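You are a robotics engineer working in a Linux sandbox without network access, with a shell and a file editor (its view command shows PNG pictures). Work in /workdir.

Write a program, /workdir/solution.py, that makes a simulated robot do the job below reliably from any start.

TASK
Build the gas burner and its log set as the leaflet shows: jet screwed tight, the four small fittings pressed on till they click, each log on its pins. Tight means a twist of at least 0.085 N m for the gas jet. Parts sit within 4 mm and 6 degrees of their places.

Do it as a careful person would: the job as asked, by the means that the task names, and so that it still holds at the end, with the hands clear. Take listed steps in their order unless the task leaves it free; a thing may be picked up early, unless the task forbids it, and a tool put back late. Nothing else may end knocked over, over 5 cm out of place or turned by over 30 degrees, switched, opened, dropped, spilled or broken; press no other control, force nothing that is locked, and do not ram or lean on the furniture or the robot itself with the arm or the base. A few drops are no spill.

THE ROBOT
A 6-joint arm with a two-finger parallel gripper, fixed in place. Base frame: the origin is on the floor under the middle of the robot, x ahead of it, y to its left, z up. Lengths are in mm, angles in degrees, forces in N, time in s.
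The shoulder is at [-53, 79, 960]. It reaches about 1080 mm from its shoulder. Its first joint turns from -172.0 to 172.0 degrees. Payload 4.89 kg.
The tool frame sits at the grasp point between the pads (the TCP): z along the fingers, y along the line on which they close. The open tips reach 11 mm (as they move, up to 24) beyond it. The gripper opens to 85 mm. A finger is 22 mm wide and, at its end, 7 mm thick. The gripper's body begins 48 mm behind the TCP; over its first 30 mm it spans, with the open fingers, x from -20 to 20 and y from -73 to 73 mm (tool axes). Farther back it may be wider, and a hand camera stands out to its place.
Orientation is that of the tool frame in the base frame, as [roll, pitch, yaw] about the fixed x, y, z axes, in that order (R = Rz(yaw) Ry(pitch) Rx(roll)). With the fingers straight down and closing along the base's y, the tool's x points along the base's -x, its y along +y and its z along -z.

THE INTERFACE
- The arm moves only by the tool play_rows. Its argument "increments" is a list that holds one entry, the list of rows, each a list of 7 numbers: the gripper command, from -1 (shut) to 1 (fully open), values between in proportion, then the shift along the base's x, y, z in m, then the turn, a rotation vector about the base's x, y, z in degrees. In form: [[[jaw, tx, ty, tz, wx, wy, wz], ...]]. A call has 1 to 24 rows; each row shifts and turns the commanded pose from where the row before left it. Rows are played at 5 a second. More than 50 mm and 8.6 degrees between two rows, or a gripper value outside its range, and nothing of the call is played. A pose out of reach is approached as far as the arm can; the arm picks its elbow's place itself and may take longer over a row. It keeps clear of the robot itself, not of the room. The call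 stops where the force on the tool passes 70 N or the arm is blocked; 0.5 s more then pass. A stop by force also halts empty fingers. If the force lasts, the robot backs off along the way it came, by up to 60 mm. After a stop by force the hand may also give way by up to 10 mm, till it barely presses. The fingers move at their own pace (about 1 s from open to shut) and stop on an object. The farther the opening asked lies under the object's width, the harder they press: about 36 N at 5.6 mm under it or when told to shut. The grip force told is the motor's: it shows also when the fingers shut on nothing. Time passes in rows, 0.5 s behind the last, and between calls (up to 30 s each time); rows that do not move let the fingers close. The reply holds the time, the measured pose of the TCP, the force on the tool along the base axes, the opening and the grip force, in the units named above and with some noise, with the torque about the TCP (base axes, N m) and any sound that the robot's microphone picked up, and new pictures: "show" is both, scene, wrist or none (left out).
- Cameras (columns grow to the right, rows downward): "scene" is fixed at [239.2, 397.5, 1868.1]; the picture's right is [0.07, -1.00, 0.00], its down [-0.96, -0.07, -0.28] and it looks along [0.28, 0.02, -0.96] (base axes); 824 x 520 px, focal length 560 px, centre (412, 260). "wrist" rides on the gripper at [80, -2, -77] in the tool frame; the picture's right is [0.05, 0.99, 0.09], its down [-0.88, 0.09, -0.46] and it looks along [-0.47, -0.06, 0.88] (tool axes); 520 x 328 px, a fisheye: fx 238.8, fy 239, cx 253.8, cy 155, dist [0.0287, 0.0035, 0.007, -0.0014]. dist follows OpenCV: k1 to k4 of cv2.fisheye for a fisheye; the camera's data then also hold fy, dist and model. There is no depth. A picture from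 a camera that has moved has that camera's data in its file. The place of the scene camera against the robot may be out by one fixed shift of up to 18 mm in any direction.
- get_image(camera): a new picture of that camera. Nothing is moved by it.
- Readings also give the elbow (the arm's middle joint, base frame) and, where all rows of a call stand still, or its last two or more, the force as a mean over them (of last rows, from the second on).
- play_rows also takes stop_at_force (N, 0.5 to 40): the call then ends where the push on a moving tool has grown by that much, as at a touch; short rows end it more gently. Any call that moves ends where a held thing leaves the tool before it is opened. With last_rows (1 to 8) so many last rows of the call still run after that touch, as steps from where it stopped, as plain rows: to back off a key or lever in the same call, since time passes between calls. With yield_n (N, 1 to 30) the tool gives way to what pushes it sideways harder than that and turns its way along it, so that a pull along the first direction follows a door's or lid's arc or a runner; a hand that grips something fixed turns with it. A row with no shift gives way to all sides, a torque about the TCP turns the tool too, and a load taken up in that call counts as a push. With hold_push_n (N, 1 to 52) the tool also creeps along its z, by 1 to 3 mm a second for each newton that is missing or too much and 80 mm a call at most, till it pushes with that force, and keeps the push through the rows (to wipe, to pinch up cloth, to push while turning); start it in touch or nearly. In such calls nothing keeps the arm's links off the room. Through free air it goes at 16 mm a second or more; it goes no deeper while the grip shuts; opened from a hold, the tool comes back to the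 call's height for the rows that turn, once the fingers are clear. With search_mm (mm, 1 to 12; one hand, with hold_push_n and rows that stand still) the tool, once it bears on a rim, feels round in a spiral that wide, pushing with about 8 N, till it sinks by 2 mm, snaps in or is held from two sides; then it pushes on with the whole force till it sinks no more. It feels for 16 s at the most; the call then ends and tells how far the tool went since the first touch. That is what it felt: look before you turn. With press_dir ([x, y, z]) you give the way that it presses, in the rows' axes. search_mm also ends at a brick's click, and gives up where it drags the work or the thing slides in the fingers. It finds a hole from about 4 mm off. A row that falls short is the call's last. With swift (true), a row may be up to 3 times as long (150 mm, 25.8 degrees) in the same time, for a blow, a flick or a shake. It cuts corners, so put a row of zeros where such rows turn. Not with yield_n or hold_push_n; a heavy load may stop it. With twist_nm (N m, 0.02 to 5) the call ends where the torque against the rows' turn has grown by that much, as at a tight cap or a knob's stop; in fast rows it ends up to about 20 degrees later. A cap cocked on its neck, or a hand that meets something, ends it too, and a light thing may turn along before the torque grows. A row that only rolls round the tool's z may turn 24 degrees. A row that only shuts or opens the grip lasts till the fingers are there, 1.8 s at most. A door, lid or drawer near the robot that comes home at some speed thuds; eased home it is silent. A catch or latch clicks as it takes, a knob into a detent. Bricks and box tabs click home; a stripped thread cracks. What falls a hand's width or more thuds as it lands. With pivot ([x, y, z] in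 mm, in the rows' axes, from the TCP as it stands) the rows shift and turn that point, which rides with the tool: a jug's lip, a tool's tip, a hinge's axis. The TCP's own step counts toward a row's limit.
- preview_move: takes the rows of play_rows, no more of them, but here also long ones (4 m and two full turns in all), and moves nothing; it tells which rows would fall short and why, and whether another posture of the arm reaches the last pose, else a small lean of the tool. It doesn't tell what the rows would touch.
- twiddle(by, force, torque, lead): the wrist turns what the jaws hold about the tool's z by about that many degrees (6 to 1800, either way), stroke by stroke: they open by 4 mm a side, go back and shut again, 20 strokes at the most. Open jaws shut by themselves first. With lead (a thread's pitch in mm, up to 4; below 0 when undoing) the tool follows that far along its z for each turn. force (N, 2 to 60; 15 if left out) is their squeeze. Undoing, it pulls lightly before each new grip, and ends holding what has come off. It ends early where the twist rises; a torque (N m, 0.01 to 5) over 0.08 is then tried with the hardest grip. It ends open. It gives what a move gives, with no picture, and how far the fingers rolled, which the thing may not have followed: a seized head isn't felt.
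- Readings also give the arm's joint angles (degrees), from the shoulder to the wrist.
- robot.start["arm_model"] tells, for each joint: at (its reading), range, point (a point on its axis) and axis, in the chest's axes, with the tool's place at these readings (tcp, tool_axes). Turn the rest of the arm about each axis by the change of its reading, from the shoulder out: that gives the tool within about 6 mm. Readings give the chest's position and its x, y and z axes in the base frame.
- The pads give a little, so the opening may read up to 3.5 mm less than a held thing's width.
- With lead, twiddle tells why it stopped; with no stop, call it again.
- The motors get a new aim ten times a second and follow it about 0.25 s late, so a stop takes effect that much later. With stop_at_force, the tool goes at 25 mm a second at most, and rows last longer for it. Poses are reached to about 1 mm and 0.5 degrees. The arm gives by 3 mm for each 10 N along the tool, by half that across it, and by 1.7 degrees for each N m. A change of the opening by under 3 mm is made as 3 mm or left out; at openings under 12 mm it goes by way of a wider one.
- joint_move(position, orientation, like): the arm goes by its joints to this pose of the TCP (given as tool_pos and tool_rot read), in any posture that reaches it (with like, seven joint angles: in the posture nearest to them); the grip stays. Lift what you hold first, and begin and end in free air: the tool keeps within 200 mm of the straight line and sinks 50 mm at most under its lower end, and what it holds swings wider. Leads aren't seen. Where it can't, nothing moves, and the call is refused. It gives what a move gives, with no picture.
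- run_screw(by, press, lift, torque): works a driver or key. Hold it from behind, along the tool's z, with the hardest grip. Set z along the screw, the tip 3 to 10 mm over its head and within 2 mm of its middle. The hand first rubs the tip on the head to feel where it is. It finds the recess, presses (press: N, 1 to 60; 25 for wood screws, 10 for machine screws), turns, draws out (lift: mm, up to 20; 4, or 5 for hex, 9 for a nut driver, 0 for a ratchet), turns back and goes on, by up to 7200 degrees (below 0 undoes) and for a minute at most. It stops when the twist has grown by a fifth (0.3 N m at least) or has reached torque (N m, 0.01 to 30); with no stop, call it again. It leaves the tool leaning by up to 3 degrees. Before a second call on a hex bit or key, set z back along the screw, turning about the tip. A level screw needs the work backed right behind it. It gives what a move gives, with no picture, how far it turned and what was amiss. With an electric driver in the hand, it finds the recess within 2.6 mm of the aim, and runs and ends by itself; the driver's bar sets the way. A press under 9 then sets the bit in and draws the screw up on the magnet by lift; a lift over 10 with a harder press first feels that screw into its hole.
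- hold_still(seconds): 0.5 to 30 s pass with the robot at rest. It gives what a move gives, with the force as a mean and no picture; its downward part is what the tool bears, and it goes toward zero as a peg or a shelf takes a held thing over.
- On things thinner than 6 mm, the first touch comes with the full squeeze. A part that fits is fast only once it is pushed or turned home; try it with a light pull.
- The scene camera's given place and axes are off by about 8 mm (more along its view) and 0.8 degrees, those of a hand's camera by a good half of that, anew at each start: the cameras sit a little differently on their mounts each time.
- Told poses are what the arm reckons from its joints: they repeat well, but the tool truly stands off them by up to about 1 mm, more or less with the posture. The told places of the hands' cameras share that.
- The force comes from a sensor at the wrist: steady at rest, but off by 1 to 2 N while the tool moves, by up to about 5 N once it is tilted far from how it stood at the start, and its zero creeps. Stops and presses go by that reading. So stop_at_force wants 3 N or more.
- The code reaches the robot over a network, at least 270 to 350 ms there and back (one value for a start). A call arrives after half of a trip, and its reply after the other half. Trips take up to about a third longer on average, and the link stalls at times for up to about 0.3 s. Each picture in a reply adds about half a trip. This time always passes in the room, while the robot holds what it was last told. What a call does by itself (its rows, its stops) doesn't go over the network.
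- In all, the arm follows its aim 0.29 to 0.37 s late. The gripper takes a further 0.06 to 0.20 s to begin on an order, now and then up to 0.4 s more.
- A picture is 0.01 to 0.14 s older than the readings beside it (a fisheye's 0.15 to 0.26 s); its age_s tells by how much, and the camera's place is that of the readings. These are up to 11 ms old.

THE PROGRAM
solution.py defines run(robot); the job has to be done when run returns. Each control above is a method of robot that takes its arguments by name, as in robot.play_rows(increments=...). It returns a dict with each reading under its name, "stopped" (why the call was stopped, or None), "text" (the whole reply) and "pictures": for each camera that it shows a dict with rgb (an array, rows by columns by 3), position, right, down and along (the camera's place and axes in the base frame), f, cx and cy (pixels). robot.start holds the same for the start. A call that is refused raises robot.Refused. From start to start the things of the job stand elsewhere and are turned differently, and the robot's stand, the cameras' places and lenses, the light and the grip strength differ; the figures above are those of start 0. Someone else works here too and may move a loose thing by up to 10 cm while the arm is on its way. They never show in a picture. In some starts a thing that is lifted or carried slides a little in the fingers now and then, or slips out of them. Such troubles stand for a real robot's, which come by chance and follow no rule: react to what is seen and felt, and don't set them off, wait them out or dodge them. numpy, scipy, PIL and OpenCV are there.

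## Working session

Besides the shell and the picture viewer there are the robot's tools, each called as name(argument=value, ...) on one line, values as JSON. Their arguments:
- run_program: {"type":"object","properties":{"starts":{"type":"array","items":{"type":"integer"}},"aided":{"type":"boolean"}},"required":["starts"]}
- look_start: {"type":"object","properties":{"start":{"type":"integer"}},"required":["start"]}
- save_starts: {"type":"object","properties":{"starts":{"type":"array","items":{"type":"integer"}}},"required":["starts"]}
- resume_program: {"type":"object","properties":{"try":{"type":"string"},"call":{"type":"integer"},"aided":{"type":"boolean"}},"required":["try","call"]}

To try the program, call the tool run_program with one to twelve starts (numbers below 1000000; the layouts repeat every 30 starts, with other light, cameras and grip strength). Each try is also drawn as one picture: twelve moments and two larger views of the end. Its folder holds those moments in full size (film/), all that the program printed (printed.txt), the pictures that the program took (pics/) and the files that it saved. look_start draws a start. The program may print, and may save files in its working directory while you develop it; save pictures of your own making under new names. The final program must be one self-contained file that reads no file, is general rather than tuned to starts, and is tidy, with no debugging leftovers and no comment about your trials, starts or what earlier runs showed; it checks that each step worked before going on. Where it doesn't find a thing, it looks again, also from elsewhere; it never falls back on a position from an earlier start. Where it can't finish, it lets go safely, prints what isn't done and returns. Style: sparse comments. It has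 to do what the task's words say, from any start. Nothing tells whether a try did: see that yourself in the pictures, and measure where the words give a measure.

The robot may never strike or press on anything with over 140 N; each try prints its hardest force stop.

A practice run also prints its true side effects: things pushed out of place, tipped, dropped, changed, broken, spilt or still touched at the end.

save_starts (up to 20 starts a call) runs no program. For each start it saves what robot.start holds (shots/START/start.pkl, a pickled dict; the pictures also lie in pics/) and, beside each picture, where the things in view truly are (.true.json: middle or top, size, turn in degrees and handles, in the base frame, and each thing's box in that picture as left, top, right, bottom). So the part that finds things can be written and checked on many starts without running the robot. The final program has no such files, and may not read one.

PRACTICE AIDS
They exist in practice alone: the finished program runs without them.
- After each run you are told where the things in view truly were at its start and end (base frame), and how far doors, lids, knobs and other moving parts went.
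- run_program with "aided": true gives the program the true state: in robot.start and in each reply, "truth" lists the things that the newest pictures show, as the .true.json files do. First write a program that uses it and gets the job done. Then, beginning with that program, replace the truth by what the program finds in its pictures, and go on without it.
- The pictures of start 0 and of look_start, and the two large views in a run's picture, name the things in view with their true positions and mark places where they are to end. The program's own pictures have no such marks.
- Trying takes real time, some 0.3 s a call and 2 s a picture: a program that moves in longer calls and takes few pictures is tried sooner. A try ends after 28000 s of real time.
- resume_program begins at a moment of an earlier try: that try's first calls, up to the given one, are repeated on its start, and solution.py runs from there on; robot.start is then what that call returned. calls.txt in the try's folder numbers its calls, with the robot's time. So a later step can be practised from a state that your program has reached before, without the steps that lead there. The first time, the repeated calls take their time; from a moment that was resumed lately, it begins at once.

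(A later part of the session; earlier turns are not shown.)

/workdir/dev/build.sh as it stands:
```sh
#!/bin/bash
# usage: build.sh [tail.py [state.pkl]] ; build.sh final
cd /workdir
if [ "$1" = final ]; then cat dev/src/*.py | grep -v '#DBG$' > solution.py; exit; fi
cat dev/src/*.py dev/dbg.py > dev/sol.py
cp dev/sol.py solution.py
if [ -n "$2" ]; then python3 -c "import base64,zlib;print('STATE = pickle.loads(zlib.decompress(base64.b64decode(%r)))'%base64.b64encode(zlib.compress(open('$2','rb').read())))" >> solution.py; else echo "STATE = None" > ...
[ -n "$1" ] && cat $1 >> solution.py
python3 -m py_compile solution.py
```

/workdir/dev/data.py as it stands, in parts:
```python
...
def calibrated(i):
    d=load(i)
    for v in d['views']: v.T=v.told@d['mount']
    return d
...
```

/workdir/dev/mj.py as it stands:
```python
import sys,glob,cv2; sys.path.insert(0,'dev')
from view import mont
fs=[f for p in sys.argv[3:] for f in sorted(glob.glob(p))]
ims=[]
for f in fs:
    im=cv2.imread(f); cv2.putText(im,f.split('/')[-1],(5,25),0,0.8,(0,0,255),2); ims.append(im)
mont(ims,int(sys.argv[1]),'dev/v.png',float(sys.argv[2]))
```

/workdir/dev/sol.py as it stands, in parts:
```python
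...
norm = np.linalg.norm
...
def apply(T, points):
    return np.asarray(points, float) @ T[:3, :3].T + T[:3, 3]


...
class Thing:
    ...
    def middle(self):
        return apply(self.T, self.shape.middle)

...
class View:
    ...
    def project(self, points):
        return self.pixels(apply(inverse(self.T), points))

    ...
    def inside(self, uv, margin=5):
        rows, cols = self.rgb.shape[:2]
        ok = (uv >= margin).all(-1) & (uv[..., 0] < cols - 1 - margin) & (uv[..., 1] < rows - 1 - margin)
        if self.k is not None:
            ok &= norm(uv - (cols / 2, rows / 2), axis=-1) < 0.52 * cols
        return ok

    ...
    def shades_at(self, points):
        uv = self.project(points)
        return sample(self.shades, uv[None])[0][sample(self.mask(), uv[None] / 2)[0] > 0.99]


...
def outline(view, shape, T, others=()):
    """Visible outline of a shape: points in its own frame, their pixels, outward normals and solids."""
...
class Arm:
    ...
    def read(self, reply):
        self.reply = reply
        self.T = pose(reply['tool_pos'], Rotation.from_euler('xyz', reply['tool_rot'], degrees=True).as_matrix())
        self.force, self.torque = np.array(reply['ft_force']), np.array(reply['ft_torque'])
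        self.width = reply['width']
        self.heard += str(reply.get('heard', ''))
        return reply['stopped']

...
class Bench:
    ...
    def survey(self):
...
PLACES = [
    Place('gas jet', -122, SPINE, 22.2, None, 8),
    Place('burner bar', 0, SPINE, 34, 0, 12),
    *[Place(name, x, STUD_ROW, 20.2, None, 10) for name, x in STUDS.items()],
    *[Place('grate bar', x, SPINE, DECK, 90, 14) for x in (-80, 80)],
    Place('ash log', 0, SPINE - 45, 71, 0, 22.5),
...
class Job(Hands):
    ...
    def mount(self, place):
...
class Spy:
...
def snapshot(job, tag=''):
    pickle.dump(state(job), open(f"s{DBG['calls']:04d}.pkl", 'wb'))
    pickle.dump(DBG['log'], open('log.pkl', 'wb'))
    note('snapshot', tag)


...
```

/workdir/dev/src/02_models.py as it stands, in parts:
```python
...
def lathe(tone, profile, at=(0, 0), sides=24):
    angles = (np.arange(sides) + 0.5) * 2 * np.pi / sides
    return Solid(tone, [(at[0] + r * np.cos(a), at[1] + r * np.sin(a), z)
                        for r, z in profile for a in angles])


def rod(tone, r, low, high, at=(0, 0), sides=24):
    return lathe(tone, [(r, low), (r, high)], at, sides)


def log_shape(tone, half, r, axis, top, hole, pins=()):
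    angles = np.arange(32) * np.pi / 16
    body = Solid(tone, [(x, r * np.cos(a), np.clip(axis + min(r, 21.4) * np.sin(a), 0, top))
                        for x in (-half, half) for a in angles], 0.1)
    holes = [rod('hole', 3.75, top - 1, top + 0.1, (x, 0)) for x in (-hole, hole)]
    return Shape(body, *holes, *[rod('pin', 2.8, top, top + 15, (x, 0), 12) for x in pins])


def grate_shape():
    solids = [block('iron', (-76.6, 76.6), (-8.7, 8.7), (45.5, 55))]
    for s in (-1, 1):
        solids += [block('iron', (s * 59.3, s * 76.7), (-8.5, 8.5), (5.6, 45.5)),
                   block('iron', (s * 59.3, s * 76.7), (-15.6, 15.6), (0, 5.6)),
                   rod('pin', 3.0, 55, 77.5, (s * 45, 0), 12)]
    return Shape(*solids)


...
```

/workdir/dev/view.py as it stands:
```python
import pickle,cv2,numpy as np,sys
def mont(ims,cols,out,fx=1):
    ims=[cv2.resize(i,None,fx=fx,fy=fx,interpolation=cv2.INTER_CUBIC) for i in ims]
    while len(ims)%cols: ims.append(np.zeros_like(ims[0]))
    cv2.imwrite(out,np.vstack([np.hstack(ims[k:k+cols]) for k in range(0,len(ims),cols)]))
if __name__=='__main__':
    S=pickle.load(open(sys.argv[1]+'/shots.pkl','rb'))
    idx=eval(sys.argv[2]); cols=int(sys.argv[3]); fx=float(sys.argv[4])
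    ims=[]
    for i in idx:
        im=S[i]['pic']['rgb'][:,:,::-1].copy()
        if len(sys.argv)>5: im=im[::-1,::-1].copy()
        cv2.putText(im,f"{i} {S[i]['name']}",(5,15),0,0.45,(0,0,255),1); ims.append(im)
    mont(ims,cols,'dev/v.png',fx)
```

View /workdir/dev/v.png

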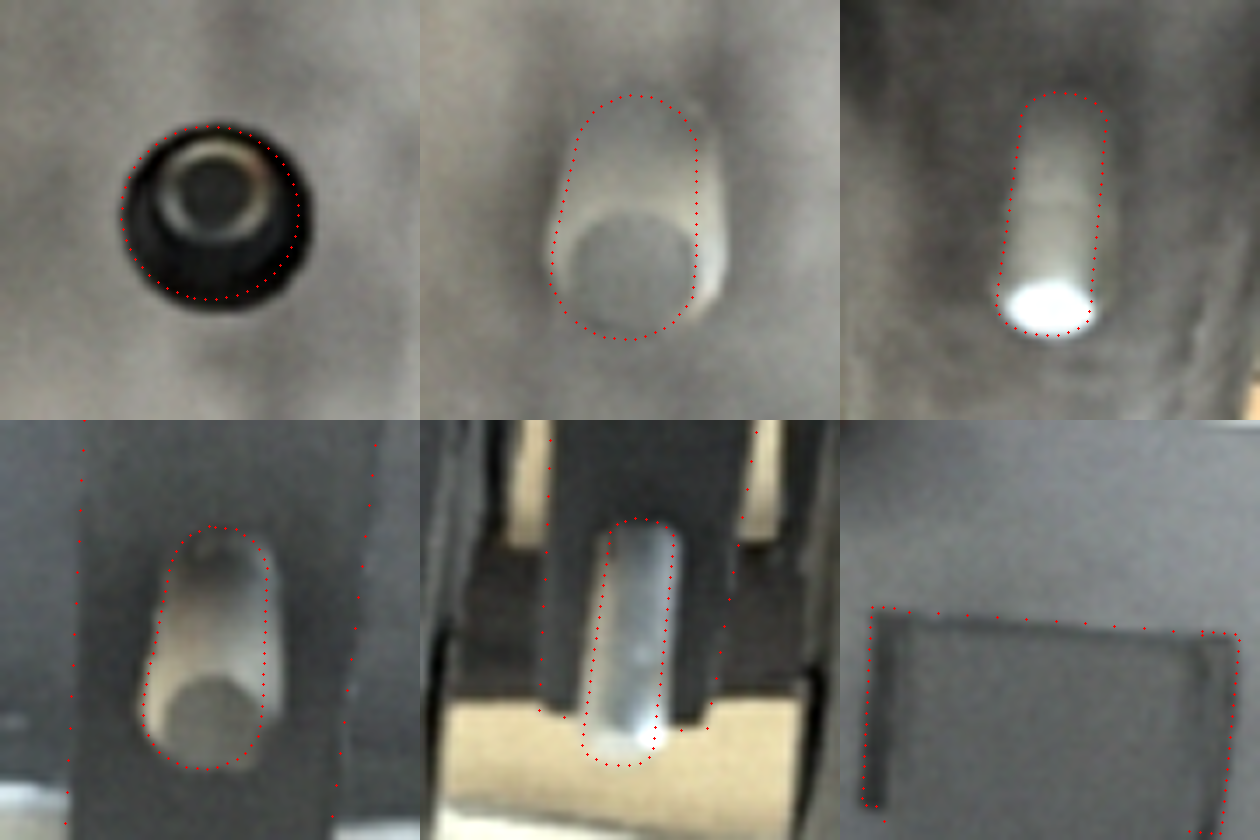

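```bash
cd /workdir; python3 - <<'E'
p='dev/src/02_models.py'; s=open(p).read()
s=s.replace('''def log_shape(''','''def pin(low, high, at, r=3.5, tone='pin'):
    return lathe(tone, [(r, low), (r, high - 2.5), (r - 1.2, high)], at, 16)


def log_shape(''')
s=s.replace("rod('hole', 3.75, top - 1","rod('hole', 4.15, top - 1")
s=s.replace("rod('pin', 2.8, top, top + 15, (x, 0), 12)","pin(top, top + 15, (x, 0))")
s=s.replace("rod('pin', 3.0, 55, 77.5, (s * 45, 0), 12)","pin(55, 77.5, (s * 45, 0))")
open(p,'w').write(s)
E
cat > dev/e1.py <<'E'
def run(robot):
    job = Job(Spy(robot)); arm = job.arm
    try:
        job.survey()
        snapshot(job)
        for place in PLACES:
            job.mount(place)
    finally:
        snapshot(job)
E
dev/build.sh dev/e1.py
```

```text
(no output)
```

run_program(starts=[0,2,3], aided=true)

```text
start 0: the program crashed; ended at 873 s after 413 calls; force stops 0; side effects: set log front is still touched; picture: runs/027_start0/film.png
truly, at the start (base frame, mm): burner bar middle [358.0, 583.0, 753.0], turned 38.0 degrees; grate bar middle [644.0, 172.0, 777.0], turned -55.0 degrees; grate bar middle [684.0, 84.0, 777.0], turned 147.0 degrees; oak log middle [347.0, 880.0, 763.0], turned 57.0 degrees; ash log middle [300.0, 670.0, 763.0], turned -119.0 degrees; birch log middle [758.0, 82.0, 750.0], turned -135.0 degrees; charred log middle [733.0, 479.0, 750.0], turned 140.0 degrees; birch log middle [863.0, 312.0, 750.0], turned -46.0 degrees; gas jet middle [510.0, 183.0, 748.0], turned 144.0 degrees; pilot hood middle [882.0, 36.0, 747.0], turned 69.0 degrees; spark electrode middle [790.0, 294.0, 747.0], turned -168.0 degrees; flame sensor middle [486.0, 270.0, 745.0], turned -173.0 degrees; igniter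 button middle [564.0, 219.0, 749.0], turned -146.0 degrees; wooden rest middle [341.0, 561.0, 742.0], turned -49.0 degrees; burner pan middle [541.0, 431.0, 763.0], turned -52.0 degrees
truly, at the end (base frame, mm): burner bar middle [553.0, 444.0, 783.0], turned -52.0 degrees; grate bar middle [506.0, 506.0, 793.0], turned 128.0 degrees; grate bar middle [678.0, 75.0, 777.0], turned 150.0 degrees; oak log middle [347.0, 880.0, 763.0], turned 57.0 degrees; ash log middle [528.0, 406.0, 858.0], turned 128.0 degrees; birch log middle [758.0, 82.0, 750.0], turned -135.0 degrees; charred log middle [733.0, 479.0, 750.0], turned 140.0 degrees; birch log middle [863.0, 312.0, 750.0], turned -46.0 degrees; pilot hood middle [421.0, 446.0, 776.0], turned 137.0 degrees; spark electrode middle [448.0, 410.0, 778.0], turned -85.0 degrees; flame sensor middle [476.0, 375.0, 780.0], turned -82.0 degrees; burner pan middle [541.0, 431.0, 763.0], turned -52.0 degrees; wooden rest middle [341.0, 561.0, 742.0], turned -49.0 degrees; leaflet middle [828.0, 665.0, 871.0], turned -56.0 degrees
.9 -0.8  3. ] [0.21 0.21 0.01]
[382 829s cpu37] ease 18.17 [-1.  1.  5.] [0.34 0.32 0.05]
[385 831s cpu37] register [ 0.12 -0.13 -0.03] [ 0.   -0.   -0.03] 0.79
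[385 831s cpu37] measure [-0.38  0.19 -0.18] [0.17 0.49 0.2 ] 0.23 off [-6.8  8.9  0.6] yaw 128.0 tilt 3
[387 835s cpu37] aligned 4.19 [-0.07 -0.02  0.57] [-0.19  0.04 -0.13]
[388 835s cpu37] register [-0.04  0.13  0.01] [0.   0.   0.04] 0.79
[388 835s cpu37] measure [ 0.37 -0.03 -0.01] [-0.04  0.15 -0.02] 0.24 off [-7.3  8.7  1.1] yaw 128.0 tilt 2
[388 835s cpu37] aligned 0.65 [-0.3   0.13  0.56] [-0.05  0.1  -0.15]
[391 841s cpu37]    > play_rows stopped in row 7: TOUCH {} [-0.3, -0.3, -1.3] 40.00
[391 841s cpu37] ease 20.37 [ 0.1 -0.3  0.4] [ 0.03  0.03 -0.01]
[392 842s cpu37] ease 19.97 [ 0.6 -0.4  3.4] [0.16 0.18 0.01]
[393 844s cpu37] ease 19.27 [ 0.6 -1.5  5.7] [0.31 0.31 0.06]
[396 846s cpu37] register [-0.22 -0.03  0.  ] [ 0.   -0.   -0.02] 0.80
[396 846s cpu37] measure [ 0.02 -0.3  -0.03] [-0.14  0.08 -0.  ] 0.24 off [-7.4  8.6  0.5] yaw 128.0 tilt 2
[398 850s cpu37] aligned 2.28 [-0.12 -0.11  0.2 ] [ 0.1   0.04 -0.12]
[399 850s cpu37] register [0.3  0.04 0.22] [0.   0.   0.01] 0.79
[399 850s cpu37] measure [-0.01  0.14 -0.06] [-0.01  0.23  0.01] 0.22 off [-7.2  8.5  0.8] yaw 128.0 tilt 2
[399 850s cpu37] aligned 0.32 [-0.3  -0.08  0.03] [ 0.29  0.17 -0.15]
[402 856s cpu37]    > play_rows stopped in row 7: TOUCH {} [-0.1, 0.1, -0.7] 40.00
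[402 856s cpu37] ease 19.44 [0.1 0.5 1.2] [-0.04  0.03  0.01]
[403 857s cpu37] ease 18.75 [0.  0.  3.4] [0.1  0.06 0.  ]
[404 859s cpu37] ease 18.25 [-0.1 -0.8  5.7] [0.22 0.16 0.03]
[409 867s cpu38]    > play_rows stopped in row 8: TOUCH {} [-0.3, -0.1, -0.9] 40.00
[409 867s cpu38] ease 19.34 [-0.2  0.1  0.8] [0.04 0.06 0.  ]
[410 868s cpu38] ease 19.14 [ 0.3 -0.5  4.2] [ 0.27  0.19 -0.01]
[411 870s cpu38] ease 18.24 [ 0.1 -1.2  5.4] [0.37 0.23 0.02]
[413 873s cpu38] snapshot 
Traceback (most recent call last):
  File "solution.py", line 1548, in run
    job.mount(place)
    ~~~~~~~~~^^^^^^^
  File "solution.py", line 1433, in mount
    self.lower(place)
    ~~~~~~~~~~^^^^^^^
  File "solution.py", line 1385, in lower
    raise Trouble(f'the {place.name} does not go onto its place')
<run_path>.Trouble: the ash log does not go onto its place

start 2: the program crashed; ended at 705 s after 307 calls; force stops 0; side effects: none; picture: runs/027_start2/film.png
truly, at the start (base frame, mm): burner bar middle [621.0, -212.0, 745.0], turned -49.0 degrees; grate bar middle [278.0, -549.0, 770.0], turned -114.0 degrees; grate bar middle [167.0, -612.0, 770.0], turned -167.0 degrees; oak log middle [894.0, -83.0, 755.0], turned -26.0 degrees; ash log middle [738.0, -119.0, 755.0], turned 136.0 degrees; birch log middle [106.0, -766.0, 743.0], turned -167.0 degrees; charred log middle [472.0, -781.0, 743.0], turned -139.0 degrees; birch log middle [331.0, -725.0, 743.0], turned -135.0 degrees; gas jet middle [55.0, -673.0, 740.0], turned 7.0 degrees; pilot hood middle [279.0, -381.0, 739.0], turned 104.0 degrees; spark electrode middle [400.0, -631.0, 739.0], turned -2.0 degrees; flame sensor middle [285.0, -486.0, 738.0], turned 137.0 degrees; igniter button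 middle [495.0, -630.0, 741.0], turned -89.0 degrees; burner pan middle [506.0, -397.0, 756.0], turned -133.0 degrees
truly, at the end (base frame, mm): burner bar middle [521.0, -407.0, 776.0], turned -132.0 degrees; grate bar middle [295.0, -555.0, 770.0], turned -127.0 degrees; grate bar middle [167.0, -612.0, 770.0], turned -167.0 degrees; oak log middle [894.0, -83.0, 755.0], turned -26.0 degrees; ash log middle [738.0, -119.0, 755.0], turned 136.0 degrees; birch log middle [106.0, -766.0, 743.0], turned -167.0 degrees; charred log middle [472.0, -781.0, 743.0], turned -139.0 degrees; birch log middle [331.0, -725.0, 743.0], turned -135.0 degrees; pilot hood middle [500.0, -276.0, 769.0], turned 60.0 degrees; spark electrode middle [469.0, -309.0, 771.0], turned -165.0 degrees; flame sensor middle [439.0, -342.0, 773.0], turned 167.0 degrees; igniter button middle [368.0, -420.0, 761.0], turned -99.0 degrees; burner pan middle [506.0, -397.0, 756.0], turned -132.0 degrees
24 -0.02] 1.00 off [ 0.3  0.  -0.4] yaw -99.0 tilt 1
[268 635s cpu34] aligned 0.64 [ 0.23 -0.54 -0.27] [-0.14 -0.22 -0.  ]
[271 640s cpu34] snapshot 
[272 640s cpu34] register [ 0.03  0.11 -0.1 ] [ 0.   -0.    0.06] 0.85
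[272 640s cpu34] measure [ 0.17 -0.31 -0.11] [0.03 0.24 0.01] 0.99 off [ 0.4  0.2 -0.6] yaw -99.0 tilt 1
[275 645s cpu34] aligned 0.81 [-0.43  0.63 -0.45] [ 0.05 -0.09 -0.  ]
[279 652s cpu34]    > play_rows stopped in row 11: TOUCH {} [-0.3, 0.3, 1.7] 23.70
[279 652s cpu34] ease 0.25 [0.3 0.  2. ] [-0.02  0.05  0.01]
[288 668s cpu34]    > play_rows stopped in row 10: TOUCH {} [-0.8, 0.5, 0.8] 0.00
[288 668s cpu34] touched [ 0.09 -0.57 -0.22] [-0.8  0.5  0.8]
[289 669s cpu34] pressing [ 0.09 -0.87 -0.32] [-1.1  1.6  7.6]
[290 671s cpu34] pressing [-0.01 -0.97 -0.62] [-2.   3.9 15.1]
[291 672s cpu34]    > play_rows  {'heard': 'snap'} [-2.4, 5.0, 20.7] 0.00
[291 672s cpu34] pressing [ 0.19 -0.27 -1.32] [-2.4  5.  20.7]
[296 681s cpu35] register [-0.03 -0.14  0.22] [ 0.   -0.   -0.03] 0.88
[296 681s cpu35] check igniter button [-0.13  0.2   1.44] [0.17 0.08 0.04] 1.00 off [-0.   0.5  1. ] yaw -99.0 tilt 0
[296 681s cpu35] snapshot 
[298 684s cpu35] spot grate bar 0.77 off [-0.1  0.7 -0.5] yaw -114.0 tilt 0
[298 684s cpu35] plan grate bar 1.21 [-81. 475. 798.  -0.  90. 122.] [-47. 506. 814.  -0.  90.  -4.]
[302 694s cpu35] last look 0.86 [-0.37 -0.2   0.01] off [-0.5  0.5 -0.5] yaw -114.0 tilt 0
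[305 701s cpu35] gripped 17.90 [-0.4  1.   0.1] [ 0.28  0.21 -0.49]
[306 703s cpu35] lifted 17.90 [-0.5  0.5 -3. ] [-0.05 -0.07 -0.01]
[307 704s cpu35]    > play_rows stopped in row 5: the held thing left the tool; the commanded pose is now the measured one {} [-1.1, 0.5, 0.1] 0.00
[307 704s cpu35] snapshot 
Traceback (most recent call last):
  File "solution.py", line 1548, in run
    job.mount(place)
    ~~~~~~~~~^^^^^^^
  File "solution.py", line 1429, in mount
    self.go(shifted(seat, (place.entry + 28) * UP) @ inverse(self.held))
    ~~~~~~~^^^^^^^^^^^^^^^^^^^^^^^^^^^^^^^^^^^^^^^^^^^^^^^^^^^^^^^^^^^^^
  File "solution.py", line 1078, in go
    raise Trouble(f'the arm stopped on its way ({stop})')
<run_path>.Trouble: the arm stopped on its way (stopped in row 5: the held thing left the tool; the commanded pose is now the measured one)

start 3: the program crashed; ended at 265 s after 81 calls; force stops 0; side effects: none; picture: runs/027_start3/film.png
truly, at the start (base frame, mm): 
truly, at the end (base frame, mm): 
0.07 -0.03  0.  ]
[41 118s cpu25] register [ 0.03 -0.1  -0.09] [-0.   -0.   -0.05] 0.82
[41 118s cpu25] measure [-0.17  0.11  0.18] [ 0.   -0.14 -0.02] 0.81 off [-271.8  347.    34.2] yaw 71.0 tilt 0
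[42 120s cpu25] aligned 0.50 [-0.4  -0.17 -0.19] [ 0.22 -0.26 -0.  ]
[43 122s cpu25] snapshot 
[44 122s cpu25] register [ 0.26  0.32 -0.17] [ 0.   -0.    0.07] 0.69
[44 122s cpu25] measure [0.54 0.01 0.2 ] [ 0.    0.27 -0.03] 0.67 off [-271.7  347.4    9.6] yaw 71.0 tilt 0
[45 124s cpu25] aligned 0.59 [-0.52  0.14  0.39] [-0.04 -0.1   0.  ]
[47 128s cpu25]    > play_rows stopped in row 7: TOUCH {} [0.0, 0.1, -0.6] 18.20
[47 128s cpu25] ease 3.88 [ 0.1 -0.1 -0.1] [ 0.06 -0.01  0.  ]
[49 190s cpu25]    > twiddle  {'fingers rolled': 930.0, 'strokes': 6} [-0.5, -0.2, -0.3] 28.10
[51 194s cpu25] twist -0.01
[52 195s cpu25] twist 0.00
[53 197s cpu25] twist -0.01
[54 198s cpu25] twist -0.01
[55 200s cpu25] twist 0.00
[56 201s cpu25] twist 0.00
[57 203s cpu25] twist 0.00
[58 204s cpu25] twist 0.00
[59 206s cpu25] twist 0.00
[60 208s cpu25] twist -0.02
[61 209s cpu25] twist -0.01
[62 211s cpu25] twist 0.01
[63 212s cpu25] twist 0.00
[64 214s cpu25] twist 0.00
[65 216s cpu25] twist 0.00
[66 217s cpu25] twist 0.00
[67 219s cpu25] twist -0.02
[68 220s cpu25] twist -0.04
[69 222s cpu25] twist -0.01
[70 224s cpu25] twist -0.04
[71 248s cpu25]    > twiddle the twist at the wrist rose to the torque asked for {'fingers rolled': 106.0, 'strokes': 3} [0.1, -0.6, 0.3] 28.10
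[73 251s cpu25] twist 0.13
[74 253s cpu25] twist 0.15
[75 254s cpu25] twist 0.15
[76 256s cpu25] twist 0.16
[77 258s cpu25] twist 0.34
[81 264s cpu25] register [-0.47  0.1   0.02] [ 0.   -0.    0.08] 0.81
[81 264s cpu25] check gas jet [ 0.09  0.2  -0.04] [ 0.   -0.    0.01] 0.96 off [-271.9  347.3   -1.7] yaw 71.0 tilt 0
[81 264s cpu25] snapshot 
[81 264s cpu25] snapshot 
Traceback (most recent call last):
  File "solution.py", line 1548, in run
    job.mount(place)
    ~~~~~~~~~^^^^^^^
  File "solution.py", line 1427, in mount
    seat = self.take(place)
  File "solution.py", line 1341, in take
    thing = min((t for t in self.things if t.name == place.name and t not in self.mounted),
ValueError: min() iterable argument is empty
```

```bash
cd /workdir; ls runs | tail -3
```

```text
027_start0
027_start2
027_start3
```

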